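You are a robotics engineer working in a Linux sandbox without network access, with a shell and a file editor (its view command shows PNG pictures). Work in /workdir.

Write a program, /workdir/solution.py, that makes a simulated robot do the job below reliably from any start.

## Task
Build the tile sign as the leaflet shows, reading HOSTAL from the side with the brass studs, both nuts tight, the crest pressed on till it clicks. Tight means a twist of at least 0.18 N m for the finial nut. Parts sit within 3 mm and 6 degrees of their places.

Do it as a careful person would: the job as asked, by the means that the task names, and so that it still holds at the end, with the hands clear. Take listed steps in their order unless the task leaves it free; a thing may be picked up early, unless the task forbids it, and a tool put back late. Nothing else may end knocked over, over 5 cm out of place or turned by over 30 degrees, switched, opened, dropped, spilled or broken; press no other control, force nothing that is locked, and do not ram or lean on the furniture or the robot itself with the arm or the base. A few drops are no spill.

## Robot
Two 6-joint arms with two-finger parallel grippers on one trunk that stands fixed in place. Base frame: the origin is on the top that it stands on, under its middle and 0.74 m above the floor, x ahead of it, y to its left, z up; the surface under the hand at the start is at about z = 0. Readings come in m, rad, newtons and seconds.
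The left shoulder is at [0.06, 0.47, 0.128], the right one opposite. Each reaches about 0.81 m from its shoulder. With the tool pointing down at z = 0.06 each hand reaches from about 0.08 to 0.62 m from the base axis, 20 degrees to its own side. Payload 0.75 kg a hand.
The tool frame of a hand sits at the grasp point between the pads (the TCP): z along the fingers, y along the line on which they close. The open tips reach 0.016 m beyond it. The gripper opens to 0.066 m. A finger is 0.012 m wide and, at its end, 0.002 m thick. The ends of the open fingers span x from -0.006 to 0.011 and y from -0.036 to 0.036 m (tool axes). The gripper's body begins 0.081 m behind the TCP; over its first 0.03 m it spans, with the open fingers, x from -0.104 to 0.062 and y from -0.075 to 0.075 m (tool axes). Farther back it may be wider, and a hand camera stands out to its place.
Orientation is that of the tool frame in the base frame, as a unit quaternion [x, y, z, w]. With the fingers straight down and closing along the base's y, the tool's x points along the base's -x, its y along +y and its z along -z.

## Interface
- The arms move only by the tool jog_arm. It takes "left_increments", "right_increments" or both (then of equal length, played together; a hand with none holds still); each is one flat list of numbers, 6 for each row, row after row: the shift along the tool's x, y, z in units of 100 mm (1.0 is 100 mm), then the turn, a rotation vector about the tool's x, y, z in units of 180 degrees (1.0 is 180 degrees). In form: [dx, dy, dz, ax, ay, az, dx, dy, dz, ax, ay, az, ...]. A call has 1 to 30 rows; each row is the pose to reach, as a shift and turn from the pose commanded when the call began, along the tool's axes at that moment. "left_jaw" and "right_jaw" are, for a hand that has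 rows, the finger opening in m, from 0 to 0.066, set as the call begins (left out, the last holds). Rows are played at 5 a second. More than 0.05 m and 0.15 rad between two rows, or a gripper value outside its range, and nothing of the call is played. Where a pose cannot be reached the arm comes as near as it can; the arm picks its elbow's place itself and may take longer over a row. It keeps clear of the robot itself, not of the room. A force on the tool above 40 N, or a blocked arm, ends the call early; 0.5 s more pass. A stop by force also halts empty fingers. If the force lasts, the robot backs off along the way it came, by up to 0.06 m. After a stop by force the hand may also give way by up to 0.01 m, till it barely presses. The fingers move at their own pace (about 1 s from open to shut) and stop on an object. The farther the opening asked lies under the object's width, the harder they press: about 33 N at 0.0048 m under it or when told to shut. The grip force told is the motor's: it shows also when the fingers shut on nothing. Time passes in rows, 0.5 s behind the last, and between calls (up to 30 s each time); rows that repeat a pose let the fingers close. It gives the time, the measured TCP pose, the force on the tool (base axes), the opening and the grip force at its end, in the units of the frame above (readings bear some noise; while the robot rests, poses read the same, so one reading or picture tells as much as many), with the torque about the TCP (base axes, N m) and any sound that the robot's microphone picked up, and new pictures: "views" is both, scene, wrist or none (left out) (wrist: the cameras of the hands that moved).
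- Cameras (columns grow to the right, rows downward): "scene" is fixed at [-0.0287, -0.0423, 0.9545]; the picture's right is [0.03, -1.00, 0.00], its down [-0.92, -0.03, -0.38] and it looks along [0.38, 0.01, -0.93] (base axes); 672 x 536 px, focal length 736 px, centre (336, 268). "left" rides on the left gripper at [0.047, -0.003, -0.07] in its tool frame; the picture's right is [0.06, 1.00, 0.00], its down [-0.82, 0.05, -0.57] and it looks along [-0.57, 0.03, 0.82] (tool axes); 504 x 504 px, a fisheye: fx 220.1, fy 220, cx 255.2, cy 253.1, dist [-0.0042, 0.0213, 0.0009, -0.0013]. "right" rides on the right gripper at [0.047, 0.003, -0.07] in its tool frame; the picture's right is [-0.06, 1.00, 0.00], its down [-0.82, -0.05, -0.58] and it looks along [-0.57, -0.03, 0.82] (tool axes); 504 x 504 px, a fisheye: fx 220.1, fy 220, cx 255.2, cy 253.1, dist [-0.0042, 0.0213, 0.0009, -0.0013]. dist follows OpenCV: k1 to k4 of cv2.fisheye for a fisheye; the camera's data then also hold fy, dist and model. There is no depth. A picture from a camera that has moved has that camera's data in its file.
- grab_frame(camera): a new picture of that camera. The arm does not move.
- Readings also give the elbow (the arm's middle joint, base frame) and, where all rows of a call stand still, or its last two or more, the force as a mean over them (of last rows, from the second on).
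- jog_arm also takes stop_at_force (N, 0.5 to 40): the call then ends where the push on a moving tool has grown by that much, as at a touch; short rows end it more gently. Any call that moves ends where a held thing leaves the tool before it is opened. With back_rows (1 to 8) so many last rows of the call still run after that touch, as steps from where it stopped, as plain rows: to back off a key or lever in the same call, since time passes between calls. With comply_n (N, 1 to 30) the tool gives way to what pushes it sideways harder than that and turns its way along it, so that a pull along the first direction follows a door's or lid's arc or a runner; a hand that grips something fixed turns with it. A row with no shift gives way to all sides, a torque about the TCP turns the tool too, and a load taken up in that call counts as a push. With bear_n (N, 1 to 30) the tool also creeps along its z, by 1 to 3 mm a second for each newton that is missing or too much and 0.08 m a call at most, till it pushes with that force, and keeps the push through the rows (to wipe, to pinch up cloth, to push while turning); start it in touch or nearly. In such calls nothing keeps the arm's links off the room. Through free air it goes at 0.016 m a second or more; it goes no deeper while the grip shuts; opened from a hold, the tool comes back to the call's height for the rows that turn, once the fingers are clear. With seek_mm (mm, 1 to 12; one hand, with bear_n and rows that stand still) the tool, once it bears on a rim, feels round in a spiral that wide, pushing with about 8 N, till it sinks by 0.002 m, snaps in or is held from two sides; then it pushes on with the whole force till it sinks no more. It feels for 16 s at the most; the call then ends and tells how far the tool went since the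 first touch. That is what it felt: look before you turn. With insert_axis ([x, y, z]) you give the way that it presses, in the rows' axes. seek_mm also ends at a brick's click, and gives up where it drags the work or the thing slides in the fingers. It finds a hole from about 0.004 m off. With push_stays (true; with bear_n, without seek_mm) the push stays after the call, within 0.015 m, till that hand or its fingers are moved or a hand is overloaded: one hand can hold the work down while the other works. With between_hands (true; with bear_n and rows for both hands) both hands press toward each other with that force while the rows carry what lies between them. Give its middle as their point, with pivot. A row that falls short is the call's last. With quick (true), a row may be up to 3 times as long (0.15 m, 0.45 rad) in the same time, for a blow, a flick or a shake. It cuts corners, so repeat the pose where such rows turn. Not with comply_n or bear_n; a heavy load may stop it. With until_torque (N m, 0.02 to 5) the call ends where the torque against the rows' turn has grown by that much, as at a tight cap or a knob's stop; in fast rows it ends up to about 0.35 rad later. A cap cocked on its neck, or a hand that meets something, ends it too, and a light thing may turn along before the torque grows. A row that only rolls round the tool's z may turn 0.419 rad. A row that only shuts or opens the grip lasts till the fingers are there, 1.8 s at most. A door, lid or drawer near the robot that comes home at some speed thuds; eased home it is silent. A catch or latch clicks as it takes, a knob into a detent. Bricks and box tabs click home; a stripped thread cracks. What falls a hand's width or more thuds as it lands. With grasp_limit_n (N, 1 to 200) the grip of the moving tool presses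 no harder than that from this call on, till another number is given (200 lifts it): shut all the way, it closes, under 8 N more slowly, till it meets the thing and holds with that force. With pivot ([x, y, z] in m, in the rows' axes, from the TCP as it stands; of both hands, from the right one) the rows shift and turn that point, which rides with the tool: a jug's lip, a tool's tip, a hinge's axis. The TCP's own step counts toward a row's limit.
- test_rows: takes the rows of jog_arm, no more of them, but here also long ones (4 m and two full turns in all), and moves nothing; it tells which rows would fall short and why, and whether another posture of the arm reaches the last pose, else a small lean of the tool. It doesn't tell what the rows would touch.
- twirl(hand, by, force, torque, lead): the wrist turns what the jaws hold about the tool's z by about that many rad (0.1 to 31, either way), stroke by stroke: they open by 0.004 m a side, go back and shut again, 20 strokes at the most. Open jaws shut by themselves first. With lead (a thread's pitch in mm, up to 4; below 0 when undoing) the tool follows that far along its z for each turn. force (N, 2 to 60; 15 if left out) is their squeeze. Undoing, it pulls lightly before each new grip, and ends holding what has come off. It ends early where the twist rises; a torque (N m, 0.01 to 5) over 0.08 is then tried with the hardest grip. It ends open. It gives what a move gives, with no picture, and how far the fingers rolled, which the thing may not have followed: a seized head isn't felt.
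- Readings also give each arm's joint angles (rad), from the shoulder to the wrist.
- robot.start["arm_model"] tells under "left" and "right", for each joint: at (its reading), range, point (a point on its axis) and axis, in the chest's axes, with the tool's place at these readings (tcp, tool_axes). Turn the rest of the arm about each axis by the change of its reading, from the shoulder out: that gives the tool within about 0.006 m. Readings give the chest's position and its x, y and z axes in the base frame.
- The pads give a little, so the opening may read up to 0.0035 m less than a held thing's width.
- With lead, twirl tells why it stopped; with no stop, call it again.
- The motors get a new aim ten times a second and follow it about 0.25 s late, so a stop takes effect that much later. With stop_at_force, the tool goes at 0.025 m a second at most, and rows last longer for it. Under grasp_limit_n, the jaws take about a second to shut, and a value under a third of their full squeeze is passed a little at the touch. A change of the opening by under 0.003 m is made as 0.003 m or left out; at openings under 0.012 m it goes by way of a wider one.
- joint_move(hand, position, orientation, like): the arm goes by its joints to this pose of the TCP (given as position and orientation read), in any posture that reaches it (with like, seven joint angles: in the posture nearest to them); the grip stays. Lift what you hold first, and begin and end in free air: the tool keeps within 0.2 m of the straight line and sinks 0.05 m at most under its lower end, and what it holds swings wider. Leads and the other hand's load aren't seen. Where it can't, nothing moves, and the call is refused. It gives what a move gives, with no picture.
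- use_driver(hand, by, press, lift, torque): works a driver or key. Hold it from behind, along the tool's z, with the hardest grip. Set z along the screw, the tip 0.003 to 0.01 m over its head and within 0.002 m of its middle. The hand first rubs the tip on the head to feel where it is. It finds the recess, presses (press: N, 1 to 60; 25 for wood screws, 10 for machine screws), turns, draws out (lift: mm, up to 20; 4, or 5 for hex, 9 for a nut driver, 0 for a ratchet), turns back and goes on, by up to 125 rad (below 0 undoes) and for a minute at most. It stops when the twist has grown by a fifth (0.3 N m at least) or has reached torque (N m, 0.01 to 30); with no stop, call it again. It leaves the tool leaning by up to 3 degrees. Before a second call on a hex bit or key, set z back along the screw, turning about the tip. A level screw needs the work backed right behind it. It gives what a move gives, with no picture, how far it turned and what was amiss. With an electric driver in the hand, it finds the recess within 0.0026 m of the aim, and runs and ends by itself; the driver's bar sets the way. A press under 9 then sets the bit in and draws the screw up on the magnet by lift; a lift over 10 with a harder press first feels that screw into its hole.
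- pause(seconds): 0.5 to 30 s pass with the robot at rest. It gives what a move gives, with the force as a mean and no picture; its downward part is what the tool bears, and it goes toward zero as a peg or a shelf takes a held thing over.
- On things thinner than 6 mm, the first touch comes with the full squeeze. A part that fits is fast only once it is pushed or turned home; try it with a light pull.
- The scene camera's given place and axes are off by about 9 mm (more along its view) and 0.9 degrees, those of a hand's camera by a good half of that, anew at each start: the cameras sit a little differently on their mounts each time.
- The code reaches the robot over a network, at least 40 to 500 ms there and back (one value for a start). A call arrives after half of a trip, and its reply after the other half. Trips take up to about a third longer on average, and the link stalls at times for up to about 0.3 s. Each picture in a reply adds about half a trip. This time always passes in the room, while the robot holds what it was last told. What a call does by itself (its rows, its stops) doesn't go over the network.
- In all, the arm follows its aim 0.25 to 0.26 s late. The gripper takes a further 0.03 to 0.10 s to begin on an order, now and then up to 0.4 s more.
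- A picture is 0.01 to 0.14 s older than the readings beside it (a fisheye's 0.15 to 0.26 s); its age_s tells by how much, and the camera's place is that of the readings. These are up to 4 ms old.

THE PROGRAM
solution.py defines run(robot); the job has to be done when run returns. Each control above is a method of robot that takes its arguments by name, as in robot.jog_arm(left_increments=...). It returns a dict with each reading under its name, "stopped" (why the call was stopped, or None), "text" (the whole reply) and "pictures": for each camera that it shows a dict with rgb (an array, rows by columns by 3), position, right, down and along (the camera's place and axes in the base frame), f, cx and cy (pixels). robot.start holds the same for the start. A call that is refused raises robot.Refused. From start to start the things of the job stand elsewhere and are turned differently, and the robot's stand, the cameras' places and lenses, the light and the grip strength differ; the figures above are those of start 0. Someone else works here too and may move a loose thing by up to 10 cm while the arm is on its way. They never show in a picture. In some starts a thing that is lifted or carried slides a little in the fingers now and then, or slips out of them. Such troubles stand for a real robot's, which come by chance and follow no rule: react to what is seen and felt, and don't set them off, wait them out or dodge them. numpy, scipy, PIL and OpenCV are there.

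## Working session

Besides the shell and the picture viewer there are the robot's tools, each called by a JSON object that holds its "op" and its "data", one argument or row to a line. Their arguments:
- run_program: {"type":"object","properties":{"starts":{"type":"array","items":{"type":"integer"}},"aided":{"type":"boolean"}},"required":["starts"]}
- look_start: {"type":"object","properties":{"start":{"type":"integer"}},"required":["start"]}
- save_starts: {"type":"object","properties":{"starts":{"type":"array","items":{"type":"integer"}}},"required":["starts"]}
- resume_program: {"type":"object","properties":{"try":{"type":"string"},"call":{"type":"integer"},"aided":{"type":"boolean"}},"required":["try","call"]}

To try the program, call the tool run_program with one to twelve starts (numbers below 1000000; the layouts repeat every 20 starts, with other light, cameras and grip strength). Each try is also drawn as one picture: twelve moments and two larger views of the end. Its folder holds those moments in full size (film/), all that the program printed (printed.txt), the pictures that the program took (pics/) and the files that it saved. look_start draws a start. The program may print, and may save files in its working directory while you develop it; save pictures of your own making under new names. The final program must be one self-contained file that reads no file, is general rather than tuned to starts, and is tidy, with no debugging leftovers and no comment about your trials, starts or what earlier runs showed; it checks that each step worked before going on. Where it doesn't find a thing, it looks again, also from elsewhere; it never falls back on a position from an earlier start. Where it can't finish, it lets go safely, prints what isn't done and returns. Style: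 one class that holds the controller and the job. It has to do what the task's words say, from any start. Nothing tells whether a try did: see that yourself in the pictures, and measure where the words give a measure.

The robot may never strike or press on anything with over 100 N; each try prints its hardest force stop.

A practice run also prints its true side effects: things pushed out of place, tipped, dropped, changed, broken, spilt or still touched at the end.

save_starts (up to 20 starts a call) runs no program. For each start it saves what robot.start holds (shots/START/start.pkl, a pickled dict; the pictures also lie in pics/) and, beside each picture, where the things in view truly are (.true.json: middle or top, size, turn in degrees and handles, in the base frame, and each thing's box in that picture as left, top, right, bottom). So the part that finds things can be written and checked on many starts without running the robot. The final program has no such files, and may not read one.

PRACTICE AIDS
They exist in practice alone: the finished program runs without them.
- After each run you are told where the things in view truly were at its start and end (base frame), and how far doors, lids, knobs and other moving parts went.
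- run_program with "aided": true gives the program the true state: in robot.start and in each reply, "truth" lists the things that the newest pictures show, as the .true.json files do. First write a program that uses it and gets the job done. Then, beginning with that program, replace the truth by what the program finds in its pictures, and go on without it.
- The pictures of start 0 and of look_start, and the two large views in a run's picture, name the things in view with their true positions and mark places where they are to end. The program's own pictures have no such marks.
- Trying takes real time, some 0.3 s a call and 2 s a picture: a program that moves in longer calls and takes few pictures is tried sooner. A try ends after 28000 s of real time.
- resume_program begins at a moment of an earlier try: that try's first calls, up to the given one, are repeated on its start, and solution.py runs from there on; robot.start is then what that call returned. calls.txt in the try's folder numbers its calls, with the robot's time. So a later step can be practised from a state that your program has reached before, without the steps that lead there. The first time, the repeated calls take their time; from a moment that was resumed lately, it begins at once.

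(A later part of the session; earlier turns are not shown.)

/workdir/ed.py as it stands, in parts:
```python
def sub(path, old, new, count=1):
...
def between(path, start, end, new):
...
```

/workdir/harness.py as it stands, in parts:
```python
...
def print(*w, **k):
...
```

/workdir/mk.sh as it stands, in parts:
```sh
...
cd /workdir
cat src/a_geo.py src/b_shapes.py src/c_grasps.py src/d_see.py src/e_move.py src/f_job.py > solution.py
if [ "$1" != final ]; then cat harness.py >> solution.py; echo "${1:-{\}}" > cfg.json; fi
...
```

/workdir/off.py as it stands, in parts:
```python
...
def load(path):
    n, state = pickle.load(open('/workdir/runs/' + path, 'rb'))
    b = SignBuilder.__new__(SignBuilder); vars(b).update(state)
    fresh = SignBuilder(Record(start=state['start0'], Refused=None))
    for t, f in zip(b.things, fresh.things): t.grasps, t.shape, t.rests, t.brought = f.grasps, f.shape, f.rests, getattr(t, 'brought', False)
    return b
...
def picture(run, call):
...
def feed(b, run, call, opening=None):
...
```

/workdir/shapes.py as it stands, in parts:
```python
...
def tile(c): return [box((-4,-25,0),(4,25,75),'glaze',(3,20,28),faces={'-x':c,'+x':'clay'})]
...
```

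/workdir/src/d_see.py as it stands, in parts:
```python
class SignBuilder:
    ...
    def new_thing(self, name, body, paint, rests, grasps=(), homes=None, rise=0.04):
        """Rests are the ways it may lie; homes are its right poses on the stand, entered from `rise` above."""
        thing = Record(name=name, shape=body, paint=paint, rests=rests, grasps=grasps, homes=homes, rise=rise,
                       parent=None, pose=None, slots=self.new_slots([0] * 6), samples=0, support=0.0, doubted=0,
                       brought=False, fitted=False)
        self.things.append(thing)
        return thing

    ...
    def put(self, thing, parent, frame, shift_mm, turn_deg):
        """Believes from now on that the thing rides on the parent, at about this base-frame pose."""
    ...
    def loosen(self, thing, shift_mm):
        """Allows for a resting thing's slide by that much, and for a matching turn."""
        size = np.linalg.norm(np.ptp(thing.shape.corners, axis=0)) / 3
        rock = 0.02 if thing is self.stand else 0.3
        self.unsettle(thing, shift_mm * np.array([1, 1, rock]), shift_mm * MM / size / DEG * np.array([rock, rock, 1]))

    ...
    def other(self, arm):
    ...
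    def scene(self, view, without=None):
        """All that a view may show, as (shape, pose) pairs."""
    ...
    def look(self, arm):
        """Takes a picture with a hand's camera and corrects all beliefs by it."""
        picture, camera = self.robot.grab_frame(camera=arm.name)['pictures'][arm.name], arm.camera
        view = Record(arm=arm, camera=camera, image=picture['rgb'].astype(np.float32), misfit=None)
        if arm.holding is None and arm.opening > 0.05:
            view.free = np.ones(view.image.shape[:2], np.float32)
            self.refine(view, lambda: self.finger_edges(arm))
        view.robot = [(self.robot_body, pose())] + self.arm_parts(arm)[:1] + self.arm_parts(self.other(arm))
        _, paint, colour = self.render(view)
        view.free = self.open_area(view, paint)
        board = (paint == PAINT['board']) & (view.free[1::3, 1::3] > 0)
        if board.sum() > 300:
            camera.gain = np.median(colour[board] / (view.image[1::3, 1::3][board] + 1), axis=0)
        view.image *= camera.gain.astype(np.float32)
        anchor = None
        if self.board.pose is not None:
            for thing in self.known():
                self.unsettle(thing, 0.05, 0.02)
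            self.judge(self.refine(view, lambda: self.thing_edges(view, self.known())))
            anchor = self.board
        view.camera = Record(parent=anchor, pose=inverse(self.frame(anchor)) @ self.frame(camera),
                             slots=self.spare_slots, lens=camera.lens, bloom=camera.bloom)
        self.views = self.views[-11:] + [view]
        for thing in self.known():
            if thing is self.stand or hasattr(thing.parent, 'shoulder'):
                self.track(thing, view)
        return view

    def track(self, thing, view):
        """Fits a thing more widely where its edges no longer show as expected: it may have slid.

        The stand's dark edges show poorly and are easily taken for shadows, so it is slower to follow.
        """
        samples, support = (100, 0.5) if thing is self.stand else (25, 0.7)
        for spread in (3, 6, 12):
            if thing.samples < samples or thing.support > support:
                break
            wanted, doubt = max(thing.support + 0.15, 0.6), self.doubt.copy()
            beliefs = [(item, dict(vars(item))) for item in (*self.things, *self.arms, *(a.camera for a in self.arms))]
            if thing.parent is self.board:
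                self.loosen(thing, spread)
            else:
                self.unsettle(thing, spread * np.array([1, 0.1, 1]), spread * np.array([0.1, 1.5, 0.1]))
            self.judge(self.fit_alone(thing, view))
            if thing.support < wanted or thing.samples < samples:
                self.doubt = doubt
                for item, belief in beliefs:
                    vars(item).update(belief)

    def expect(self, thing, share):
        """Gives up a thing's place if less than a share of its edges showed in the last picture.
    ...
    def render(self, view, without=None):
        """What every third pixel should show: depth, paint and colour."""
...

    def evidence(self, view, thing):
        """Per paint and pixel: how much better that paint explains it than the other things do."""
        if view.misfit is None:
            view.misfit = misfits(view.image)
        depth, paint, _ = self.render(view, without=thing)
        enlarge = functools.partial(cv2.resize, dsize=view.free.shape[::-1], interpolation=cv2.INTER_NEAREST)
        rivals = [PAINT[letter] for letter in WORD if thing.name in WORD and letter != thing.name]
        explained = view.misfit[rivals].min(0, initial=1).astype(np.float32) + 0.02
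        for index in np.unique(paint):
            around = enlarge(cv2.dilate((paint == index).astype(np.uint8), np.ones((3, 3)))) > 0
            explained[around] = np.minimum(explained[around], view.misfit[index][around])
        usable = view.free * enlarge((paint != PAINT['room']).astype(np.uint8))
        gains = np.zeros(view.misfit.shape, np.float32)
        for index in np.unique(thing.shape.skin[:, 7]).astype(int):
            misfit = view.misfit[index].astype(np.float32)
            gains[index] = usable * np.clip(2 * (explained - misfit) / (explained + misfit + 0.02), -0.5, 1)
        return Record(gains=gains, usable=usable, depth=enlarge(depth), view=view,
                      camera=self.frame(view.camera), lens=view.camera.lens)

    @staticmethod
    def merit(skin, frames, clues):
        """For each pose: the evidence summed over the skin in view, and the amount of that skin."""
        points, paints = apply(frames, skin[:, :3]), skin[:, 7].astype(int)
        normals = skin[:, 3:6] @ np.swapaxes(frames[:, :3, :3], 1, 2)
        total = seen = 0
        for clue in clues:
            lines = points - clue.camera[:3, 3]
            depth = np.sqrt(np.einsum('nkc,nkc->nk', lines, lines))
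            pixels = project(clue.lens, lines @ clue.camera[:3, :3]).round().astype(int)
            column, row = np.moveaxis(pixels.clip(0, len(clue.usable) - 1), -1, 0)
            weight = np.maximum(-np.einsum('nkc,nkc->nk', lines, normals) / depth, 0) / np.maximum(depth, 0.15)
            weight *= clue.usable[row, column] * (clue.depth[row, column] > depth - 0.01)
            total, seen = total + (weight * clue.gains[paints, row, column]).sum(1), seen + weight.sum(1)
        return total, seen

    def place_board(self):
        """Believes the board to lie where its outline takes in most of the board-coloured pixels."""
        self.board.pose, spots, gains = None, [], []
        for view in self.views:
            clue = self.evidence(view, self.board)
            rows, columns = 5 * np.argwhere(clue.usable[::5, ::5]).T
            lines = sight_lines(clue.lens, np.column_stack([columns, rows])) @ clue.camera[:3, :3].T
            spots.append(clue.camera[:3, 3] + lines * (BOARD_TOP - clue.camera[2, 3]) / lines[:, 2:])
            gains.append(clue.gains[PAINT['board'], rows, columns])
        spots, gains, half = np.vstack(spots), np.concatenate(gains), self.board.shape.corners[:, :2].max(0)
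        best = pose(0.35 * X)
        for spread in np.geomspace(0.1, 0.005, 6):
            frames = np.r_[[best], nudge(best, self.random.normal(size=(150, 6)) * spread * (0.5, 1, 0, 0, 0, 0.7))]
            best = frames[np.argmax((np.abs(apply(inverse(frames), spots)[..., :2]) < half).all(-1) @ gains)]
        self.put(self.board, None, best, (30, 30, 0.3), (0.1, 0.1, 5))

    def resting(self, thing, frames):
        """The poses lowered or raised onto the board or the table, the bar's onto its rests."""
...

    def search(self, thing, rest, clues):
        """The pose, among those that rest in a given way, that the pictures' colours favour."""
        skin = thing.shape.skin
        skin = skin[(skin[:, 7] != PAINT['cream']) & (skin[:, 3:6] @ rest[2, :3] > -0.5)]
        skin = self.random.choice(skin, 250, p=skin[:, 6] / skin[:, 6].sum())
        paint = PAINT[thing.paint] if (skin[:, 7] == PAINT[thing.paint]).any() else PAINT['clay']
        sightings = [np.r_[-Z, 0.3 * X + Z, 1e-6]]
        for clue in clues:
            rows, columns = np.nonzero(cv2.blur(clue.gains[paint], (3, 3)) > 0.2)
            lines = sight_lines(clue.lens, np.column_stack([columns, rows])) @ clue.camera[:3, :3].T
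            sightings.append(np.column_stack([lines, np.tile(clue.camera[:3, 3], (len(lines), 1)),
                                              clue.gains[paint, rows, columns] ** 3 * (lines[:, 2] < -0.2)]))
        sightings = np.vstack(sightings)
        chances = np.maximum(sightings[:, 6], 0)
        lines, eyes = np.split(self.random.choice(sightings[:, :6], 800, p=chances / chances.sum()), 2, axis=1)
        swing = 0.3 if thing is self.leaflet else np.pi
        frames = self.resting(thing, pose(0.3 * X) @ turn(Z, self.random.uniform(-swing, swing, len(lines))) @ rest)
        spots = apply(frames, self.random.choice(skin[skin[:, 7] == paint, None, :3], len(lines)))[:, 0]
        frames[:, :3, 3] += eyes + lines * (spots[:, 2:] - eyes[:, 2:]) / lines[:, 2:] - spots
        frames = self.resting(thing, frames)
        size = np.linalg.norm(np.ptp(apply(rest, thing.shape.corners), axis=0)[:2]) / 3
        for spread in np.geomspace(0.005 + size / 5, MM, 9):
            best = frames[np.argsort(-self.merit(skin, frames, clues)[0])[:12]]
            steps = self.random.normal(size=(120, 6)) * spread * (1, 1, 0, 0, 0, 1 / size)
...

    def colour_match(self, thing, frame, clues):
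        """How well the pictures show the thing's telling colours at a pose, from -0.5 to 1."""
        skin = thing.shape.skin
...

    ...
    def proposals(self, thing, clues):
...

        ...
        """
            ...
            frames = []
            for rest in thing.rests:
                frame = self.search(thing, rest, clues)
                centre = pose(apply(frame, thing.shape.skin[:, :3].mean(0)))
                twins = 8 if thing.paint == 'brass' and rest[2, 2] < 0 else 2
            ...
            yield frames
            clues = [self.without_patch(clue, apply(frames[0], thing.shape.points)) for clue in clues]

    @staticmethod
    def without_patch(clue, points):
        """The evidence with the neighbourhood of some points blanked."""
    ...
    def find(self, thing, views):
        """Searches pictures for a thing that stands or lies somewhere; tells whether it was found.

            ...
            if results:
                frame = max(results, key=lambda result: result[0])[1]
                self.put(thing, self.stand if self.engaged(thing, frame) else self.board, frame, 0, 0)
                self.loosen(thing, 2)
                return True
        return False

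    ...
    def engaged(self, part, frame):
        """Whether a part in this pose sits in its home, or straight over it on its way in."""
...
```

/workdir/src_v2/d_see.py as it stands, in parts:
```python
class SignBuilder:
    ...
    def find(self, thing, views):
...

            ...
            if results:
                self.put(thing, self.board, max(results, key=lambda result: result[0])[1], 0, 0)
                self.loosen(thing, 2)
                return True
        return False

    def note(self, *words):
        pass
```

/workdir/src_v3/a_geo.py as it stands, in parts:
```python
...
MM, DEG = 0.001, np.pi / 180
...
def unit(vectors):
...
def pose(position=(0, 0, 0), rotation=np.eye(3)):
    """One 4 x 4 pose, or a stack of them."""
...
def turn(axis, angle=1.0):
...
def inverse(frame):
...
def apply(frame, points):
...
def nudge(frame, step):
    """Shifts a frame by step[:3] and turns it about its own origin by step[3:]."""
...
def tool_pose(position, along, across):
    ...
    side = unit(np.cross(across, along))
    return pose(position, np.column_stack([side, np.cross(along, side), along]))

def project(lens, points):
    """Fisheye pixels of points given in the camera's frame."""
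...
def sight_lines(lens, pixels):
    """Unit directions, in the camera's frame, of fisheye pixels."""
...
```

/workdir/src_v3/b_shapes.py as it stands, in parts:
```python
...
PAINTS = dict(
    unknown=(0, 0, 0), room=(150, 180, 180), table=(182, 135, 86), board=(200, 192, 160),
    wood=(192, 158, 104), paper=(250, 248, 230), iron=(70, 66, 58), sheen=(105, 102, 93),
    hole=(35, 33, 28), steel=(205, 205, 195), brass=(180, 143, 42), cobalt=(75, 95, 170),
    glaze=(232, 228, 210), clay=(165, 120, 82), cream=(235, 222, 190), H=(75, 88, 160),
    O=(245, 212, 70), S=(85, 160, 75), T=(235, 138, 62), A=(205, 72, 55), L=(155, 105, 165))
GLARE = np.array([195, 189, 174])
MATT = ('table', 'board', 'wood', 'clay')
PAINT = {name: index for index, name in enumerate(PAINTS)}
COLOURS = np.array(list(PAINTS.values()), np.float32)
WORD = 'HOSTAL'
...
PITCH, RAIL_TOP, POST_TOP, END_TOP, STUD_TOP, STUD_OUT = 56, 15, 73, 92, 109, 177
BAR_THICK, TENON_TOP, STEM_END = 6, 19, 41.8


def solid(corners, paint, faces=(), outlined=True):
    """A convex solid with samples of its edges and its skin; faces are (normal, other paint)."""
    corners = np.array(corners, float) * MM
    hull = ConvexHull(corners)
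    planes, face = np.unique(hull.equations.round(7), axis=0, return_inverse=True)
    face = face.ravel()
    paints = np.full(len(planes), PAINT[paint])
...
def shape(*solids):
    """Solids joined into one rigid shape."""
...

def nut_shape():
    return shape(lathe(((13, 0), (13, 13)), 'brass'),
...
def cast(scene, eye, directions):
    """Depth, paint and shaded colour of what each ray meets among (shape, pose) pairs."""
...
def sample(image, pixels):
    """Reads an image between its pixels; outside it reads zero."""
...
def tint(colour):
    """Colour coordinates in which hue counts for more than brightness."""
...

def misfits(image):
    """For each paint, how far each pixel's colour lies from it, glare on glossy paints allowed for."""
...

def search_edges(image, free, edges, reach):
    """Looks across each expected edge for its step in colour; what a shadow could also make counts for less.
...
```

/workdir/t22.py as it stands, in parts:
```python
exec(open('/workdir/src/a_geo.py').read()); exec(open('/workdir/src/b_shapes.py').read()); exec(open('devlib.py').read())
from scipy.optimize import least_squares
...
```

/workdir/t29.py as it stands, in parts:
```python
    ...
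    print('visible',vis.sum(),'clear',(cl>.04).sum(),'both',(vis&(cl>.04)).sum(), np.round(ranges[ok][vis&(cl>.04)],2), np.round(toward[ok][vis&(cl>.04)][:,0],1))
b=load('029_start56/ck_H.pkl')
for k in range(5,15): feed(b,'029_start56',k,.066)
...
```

```bash
cd /workdir; python - <<'E'
from ed import *
# ---- geometry: batched tool_pose
sub('a_geo.py', "    return pose(position, np.column_stack([side, np.cross(along, side), along]))", "    return pose(position, np.stack([side, np.cross(along, side), along], -1))")
# ---- prints
sub('b_shapes.py', """BAR_THICK, TENON_TOP, STEM_END = 6, 19, 41.8
""", """BAR_THICK, TENON_TOP, STEM_END = 6, 19, 41.8
LETTERS = dict(   # centre lines on a tile's face, from its lower left corner
    H=((15, 60), (15, 25), (15, 43), (35, 43), (35, 60), (35, 25)),
    O=((25, 60), (18, 55), (15, 43), (18, 31), (25, 25), (32, 31), (35, 43), (32, 55), (25, 60)),
    S=((33, 56), (25, 60), (17, 56), (18, 47), (32, 41), (33, 30), (25, 25), (17, 30)),
    T=((15, 60), (35, 60), (25, 60), (25, 25)),
    A=((15, 25), (25, 60), (35, 25), (32, 36), (18, 36)),
    L=((18, 60), (18, 25), (35, 25)))
""")
sub('b_shapes.py', """def nut_shape():""", '''def tile_print(letter):
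    """The ink on a tile's face, a pixel to the millimetre: the letter, and the flower at its foot."""
    ink = np.zeros((76, 51), np.float32)
    cv2.polylines(ink, [np.array(LETTERS[letter])], False, 1, 4)
    cv2.line(ink, (14, 15), (36, 15), 1, 2)
    cv2.circle(ink, (25, 15), 4, 1, -1)
    return cv2.GaussianBlur(ink, (0, 0), 1.5)


def nut_shape():''')
between('b_shapes.py', "def misfits(image):", "def search_edges(", '''def misfit(tints, paint):
    """How far each pixel's tint lies from a paint's, glare on glossy paints allowed for."""
    shares = (0, 0.15) if list(PAINTS)[paint] in MATT else (0, 0.25, 0.5)
    shades = [tint((1 - share) * 0.9 * COLOURS[paint] + share * GLARE) for share in shares]
    return np.sqrt(np.min([cv2.transform((tints - shade) ** 2, np.ones((1, 3))) for shade in shades], axis=0))


''')
sub('d_see.py', "image=picture['rgb'].astype(np.float32), misfit=None)", "image=picture['rgb'].astype(np.float32))")
between('d_see.py', "    def evidence(self, view, thing):", "    def place_board(", '''    def evidence(self, view, thing):
        """For each of a thing's paints and each pixel: how much better it explains the pixel than other things do."""
        tints, (depth, paint, _) = tint(view.image), self.render(view, without=thing)
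        enlarge = functools.partial(cv2.resize, dsize=view.free.shape[::-1], interpolation=cv2.INTER_NEAREST)
        explained = np.ones_like(view.free)
        for letter in WORD.replace(thing.name, '') if thing.name in WORD else ():
            explained = np.minimum(explained, misfit(tints, PAINT[letter]) + 0.02)
        for index in np.unique(paint):
            around = enlarge(cv2.dilate((paint == index).astype(np.uint8), np.ones((3, 3)))) > 0
            explained = np.where(around, np.minimum(explained, misfit(tints, index)), explained)
        usable = view.free * enlarge((paint != PAINT['room']).astype(np.uint8))
        paints = np.unique(thing.shape.skin[:, 7]).astype(int)
        own = np.array([misfit(tints, index) for index in paints])
        gains = usable * np.clip(2 * (explained - own) / (explained + own + 0.02), -0.5, 1)
        return Record(gains=gains.astype(np.float16), layer=np.searchsorted(paints, range(len(PAINTS))),
                      usable=usable > 0, depth=enlarge(depth.astype(np.float32)),
                      camera=self.frame(view.camera), lens=view.camera.lens)

    @staticmethod
    def merit(skin, frames, clues):
        """For each pose: the evidence summed over the skin in view, and the amount of that skin."""
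        points, paints = apply(frames, skin[:, :3]), skin[:, 7].astype(int)
        normals = skin[:, 3:6] @ np.swapaxes(frames[:, :3, :3], 1, 2)
        total = seen = 0
        for clue in clues:
            lines = points - clue.camera[:3, 3]
            depth = np.sqrt(np.einsum('nkc,nkc->nk', lines, lines))
            pixels = project(clue.lens, lines @ clue.camera[:3, :3]).round().astype(int)
            column, row = np.moveaxis(pixels.clip(0, len(clue.usable) - 1), -1, 0)
            weight = np.maximum(-np.einsum('nkc,nkc->nk', lines, normals) / depth, 0) / np.maximum(depth, 0.15)
            weight *= clue.usable[row, column] & (clue.depth[row, column] > depth - 0.01)
            total, seen = total + (weight * clue.gains[clue.layer[paints], row, column]).sum(1), seen + weight.sum(1)
        return total, seen

''')
sub('d_see.py', "gains.append(clue.gains[PAINT['board'], rows, columns])", "gains.append(clue.gains[clue.layer[PAINT['board']], rows, columns].astype(float))")
sub('d_see.py', """            best = frames[np.argmax((np.abs(apply(inverse(frames), spots)[..., :2]) < half).all(-1) @ gains)]
""", """            best = max(frames, key=lambda frame: (np.abs(apply(inverse(frame), spots)[:, :2]) < half).all(1) @ gains)
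""")
between('d_see.py', "    def search(self, thing, rest, clues):", "    def colour_match(", '''    def sightings(self, paint, clues, count):
        """Sight lines, as eyes and directions, drawn at random from the pixels that show a paint."""
        found = [np.r_[0.3 * X + Z, -Z, 1e-6]]
        for clue in clues:
            gains = clue.gains[clue.layer[paint]].astype(np.float32)
            rows, columns = 2 * np.argwhere(cv2.blur(gains, (3, 3))[::2, ::2] > 0.2).T
            lines = sight_lines(clue.lens, np.column_stack([columns, rows])) @ clue.camera[:3, :3].T
            found.append(np.column_stack([np.tile(clue.camera[:3, 3], (len(lines), 1)), lines,
                                          np.maximum(gains[rows, columns], 0) ** 3 * (lines[:, 2] < -0.2)]))
        found = np.vstack(found)
        return np.split(self.random.choice(found[:, :6], count, p=found[:, 6] / found[:, 6].sum()), 2, axis=1)

    def search(self, thing, rest, clues, lean=0):
        """The pose that the pictures' colours favour, among those that rest in a given way or lean from it."""
        skin = thing.shape.skin
        skin = skin[(skin[:, 7] != PAINT['cream']) & (skin[:, 3:6] @ rest[2, :3] > -0.5 - lean)]
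        skin = self.random.choice(skin, 250, p=skin[:, 6] / skin[:, 6].sum())
        upper = skin[skin[:, 3:6] @ rest[2, :3] > -0.5]
        paint = PAINT[thing.paint] if (upper[:, 7] == PAINT[thing.paint]).any() else PAINT['clay']
        eyes, lines = self.sightings(paint, clues, 800)
        swing = 0.3 if thing is self.leaflet else np.pi
        size = np.linalg.norm(np.ptp(apply(rest, thing.shape.corners), axis=0)[:2]) / 3
        frames = pose(0.3 * X) @ turn(Z, self.random.uniform(-swing, swing, len(lines))) @ rest
        frames = self.resting(thing, nudge(frames, self.random.normal(size=(800, 6)) * lean * (0, 0, 0, 0.5, 0.5, 0)))
        spots = apply(frames, self.random.choice(skin[skin[:, 7] == paint, None, :3], len(lines)))[:, 0]
        frames[:, :3, 3] += eyes + lines * (spots[:, 2:] - eyes[:, 2:]) / lines[:, 2:] - spots
        frames, centre = self.resting(thing, frames), pose(thing.shape.skin[:, :3].mean(0))
        for spread in np.geomspace(0.005 + size / 5, MM, 9 + 9 * lean):
            best = frames[np.argsort(-self.merit(skin, frames, clues)[0])[:12]]
            steps = self.random.normal(size=(120, 6)) * spread * (1, 1, lean / 2, lean / size, lean / size, 1 / size)
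            moved = nudge(np.tile(best, (10, 1, 1)) @ centre, steps) @ inverse(centre)
            frames = self.resting(thing, moved)
            frames[:, 2, 3] += lean * np.maximum(moved - frames, 0)[:, 2, 3]
            frames = np.vstack([best, frames])
        return frames[np.argmax(self.merit(skin, frames, clues)[0])]

''')
sub('d_see.py', """            for rest in thing.rests:
                frame = self.search(thing, rest, clues)
""", """            for rest, lean in itertools.product(thing.rests, range(1 + thing.tumbled)):
                frame = self.search(thing, rest, clues, lean)
""")
sub('d_see.py', """            clues = [self.without_patch(clue, apply(frames[0], thing.shape.points)) for clue in clues]
""", """            clues = [self.without_patch(clue, apply(frames[0], thing.shape.points)) for clue in clues]
""")
sub('d_see.py', """                frame = max(results, key=lambda result: result[0])[1]
                self.put(thing, self.stand if self.engaged(thing, frame) else self.board, frame, 0, 0)
                self.loosen(thing, 2)
""", """                self.put(thing, self.board, max(results, key=lambda result: result[0])[1], 0, 0)
                if thing.name in WORD:
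                    thing.upright = sum(self.read_print(thing, view) for view in views)
                    self.heed_print(thing)
                frame = self.frame(thing)
                self.put(thing, self.stand if self.engaged(thing, frame) else self.board, frame, 0, 0)
                self.loosen(thing, 2)
""")
sub('d_see.py', "brought=False, fitted=False)", "upright=1.0, tumbled=False, brought=False, fitted=False)")
sub('d_see.py', "rock = 0.02 if thing is self.stand else 0.3", "rock = 0.02 if thing is self.stand else 1 if thing.tumbled else 0.3")
sub('d_see.py', """                self.track(thing, view)
        return view
""", """                self.track(thing, view)
            if thing.name in WORD and abs(thing.upright) < 1 and thing.support > 0.6:
                thing.upright += self.read_print(thing, view)
        return view

    def read_print(self, tile, view):
        \"\"\"How much better a tile's print matches as believed than upside down; zero if it does not show.\"\"\"
        rows, columns = np.mgrid[11:65, 11:40].reshape(2, -1)
        frame, camera = self.frame(tile), self.frame(view.camera)
        lines = apply(frame, np.column_stack([np.full(len(rows), -4), 25 - columns, rows]) * MM) - camera[:3, 3]
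        pixels, ranges = project(view.camera.lens, lines @ camera[:3, :3]), np.linalg.norm(lines, axis=1)
        shown = (sample(view.free, pixels) > 0.99) & (lines @ frame[:3, 0] > 1.3 * ranges ** 2) & (
            cast(self.scene(view), camera[:3, 3], unit(lines))[0] > ranges - MM)
        if shown.mean() < 0.5:
            return 0
        dark, ink = -sample(view.image, pixels[shown]).min(1), tile_print(tile.name)
        upright, flipped = (np.corrcoef(dark, each[rows, columns][shown])[0, 1] for each in (ink, ink[::-1, ::-1]))
        return 2.5 * (max(upright, 0.3) - max(flipped, 0.3))

    def heed_print(self, thing):
        \"\"\"Turns the belief about a tile upside down, if its print has shown that.\"\"\"
        if thing.upright < 0:
            self.put(thing, thing.parent, self.frame(thing) @ pose(75 * MM * Z) @ turn(X, np.pi), 1, 1)
            thing.upright = -thing.upright
""")
between('d_see.py', "        samples, support = (100, 0.5) if", "            beliefs = [", """        clear_view = thing.parent is self.other(view.arm)
        samples, support = (100, 0.5) if thing is self.stand else (25, 0.9 if clear_view else 0.7)
        for spread in (3, 6, 12):
            if thing.samples < samples or thing.support > support:
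                break
            wanted, doubt = max(thing.support + min(0.15, 0.4 * (1 - thing.support)), 0.6), self.doubt.copy()
""")
E
cat > t30.py <<'E'
from off import *
import resource
rss=lambda: resource.getrusage(resource.RUSAGE_SELF).ru_maxrss//1024
for run in sys.argv[1:]:
    b=load(run+'/ck_H.pkl')
    old={t.name:b.frame(t) for t in b.things}
    for k in range(5,15): feed(b,run,k,.066)
    t0=time.time()
    for t in b.things[1:]:
        ok=b.find(t,b.views[-10:]); e=np.linalg.norm((b.frame(t)-old[t.name])[:3,3])/MM if ok else -1
        print(t.name[:5],f'{e:.1f}', np.round([b.read_print(t,v) for v in b.views[-10:]],1)[np.nonzero([b.read_print(t,v) for v in b.views[-10:]])].tolist() if t.name in WORD else '',end='; ')
    print('rss',rss(),round(time.time()-t0,1))
E
python - <<'E'
s=open('/workdir/off.py').read()
s=s.replace("t.grasps, t.shape, t.rests, t.brought = f.grasps, f.shape, f.rests, getattr(t, 'brought', False)","vars(t).update({**vars(f), **vars(t), 'grasps': f.grasps, 'shape': f.shape, 'rests': f.rests})")
open('/workdir/off.py','w').write(s)
s=open('/workdir/harness.py').read()
s=s.replace("t.grasps, t.shape, t.rests, t.brought = f.grasps, f.shape, f.rests, getattr(t, 'brought', False)","vars(t).update({**vars(f), **vars(t), 'grasps': f.grasps, 'shape': f.shape, 'rests': f.rests})")
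open('/workdir/harness.py','w').write(s)
E
OPENBLAS_NUM_THREADS=1 python t30.py 029_start{56,41,54,57} 028_start{25,38}
```

```text
leafl 1.6 ; stand 0.7 ; bar 0.8 ; H 1.2 [1.2, 1.2]; O 0.2 [1.4, 1.5, 1.4, 1.5]; S 0.2 [1.3, 1.4, 1.5]; T 0.8 [0.0]; A 0.9 [1.5, 1.4, 1.5]; L 0.7 [1.3, 1.4]; crest 0.2 ; first 1.4 ; secon 0.8 ; rss 224 26.1
leafl 0.4 ; stand 0.3 ; bar 0.4 ; H 0.3 [1.2, 1.3]; O 0.2 [1.4, 1.4, 1.5]; S 0.3 [1.3, 1.4]; T 74.9 [0.1, 0.1, 0.0]; A 0.3 [1.5, 1.6, 1.6]; L 0.2 [1.3, 1.3]; crest 0.5 ; first 0.5 ; secon 0.4 ; rss 230 26.1
leafl 1.8 ; stand 0.8 ; bar 0.7 ; H 0.9 [1.3, 1.3]; O 0.7 [1.5, 1.4, 1.5]; S 0.8 [1.4, 1.4]; T 74.8 [0.0, 0.1, 0.0]; A 0.8 [1.5, 1.5, 1.5]; L 0.8 [1.3, 1.4]; crest 0.8 ; first 0.7 ; secon 0.4 ; rss 233 26.6
leafl 1.6 ; stand 0.3 ; bar 0.4 ; H 0.9 [1.2, 1.3]; O 0.8 [1.4, 1.5, 1.5]; S 0.8 [1.4, 1.4]; T 1.3 [0.0]; A 0.8 [1.5, 1.5, 1.5]; L 0.6 [1.7, 1.5]; crest 0.6 ; first 1.2 ; secon 0.3 ; rss 233 26.4
leafl 0.4 ; stand 0.6 ; bar 0.4 ; H 0.3 [1.2, 1.2]; O 0.1 [1.4, 1.4, 1.4]; S 0.2 [1.2, 1.3]; T 0.4 [0.1, 0.0]; A 0.5 [1.5, 1.5]; L 582.0 []; crest 0.3 ; first 0.5 ; secon 0.4 ; rss 257 27.6
leafl 0.9 ; stand 1.4 ; bar 1.1 ; H 1.0 [1.1, 1.2]; O 0.6 [1.4, 1.4, 1.4]; S 0.3 [1.4, 1.4]; T 75.3 [0.0, 0.1, 0.0]; A 0.5 [1.5, 1.4, 1.5]; L 0.5 [1.4, 1.3]; crest 1.0 ; first 1.4 ; secon 19.1 ; rss 257 24.3
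```

```bash
cd /workdir; ls; wc -l src/*.py; cat mk.sh
```

```text
ba.py
ba0.pkl
ba2.py
brief.sh
cams0.pkl
cams14.pkl
cfg.json
devlib.py
ed.py
eng.py
forces.py
geo.py
harness.py
log.txt
mk.sh
off.py
p_cal.py
p_crest1.py
p_crest2.py
p_fric.py
p_nut1.py
p_nut2.py
p_nut3.py
paints.pkl
pics
probe1.py
runs
shapes.py
sheet.py
shots
show.sh
solution.py
src
src_v1
src_v2
src_v3
start0
stats.py
supp.py
t1.py
t10.py
t11.py
t12.py
t13.py
t14.py
t15.py
t16.py
t17.py
t18.py
t19.py
t2.py
t20.py
t21.py
t22.py
t23.py
t24.py
t25.py
t26.py
t27.py
t28.py
t29.py
t3.py
t30.py
t4.py
t5.py
t6.py
t7.py
t8.py
t9.py
tight.py
v
wander.py
zoom.py
  150 src/a_geo.py
  284 src/b_shapes.py
   52 src/c_grasps.py
  541 src/d_see.py
  263 src/e_move.py
  407 src/f_job.py
 1697 total
#!/bin/bash
# usage: mk.sh '{"stop":"O","save":1}'  |  mk.sh final
cd /workdir
cat src/a_geo.py src/b_shapes.py src/c_grasps.py src/d_see.py src/e_move.py src/f_job.py > solution.py
if [ "$1" != final ]; then cat harness.py >> solution.py; echo "${1:-{\}}" > cfg.json; fi
python -c "import ast;ast.parse(open('solution.py').read())"
```

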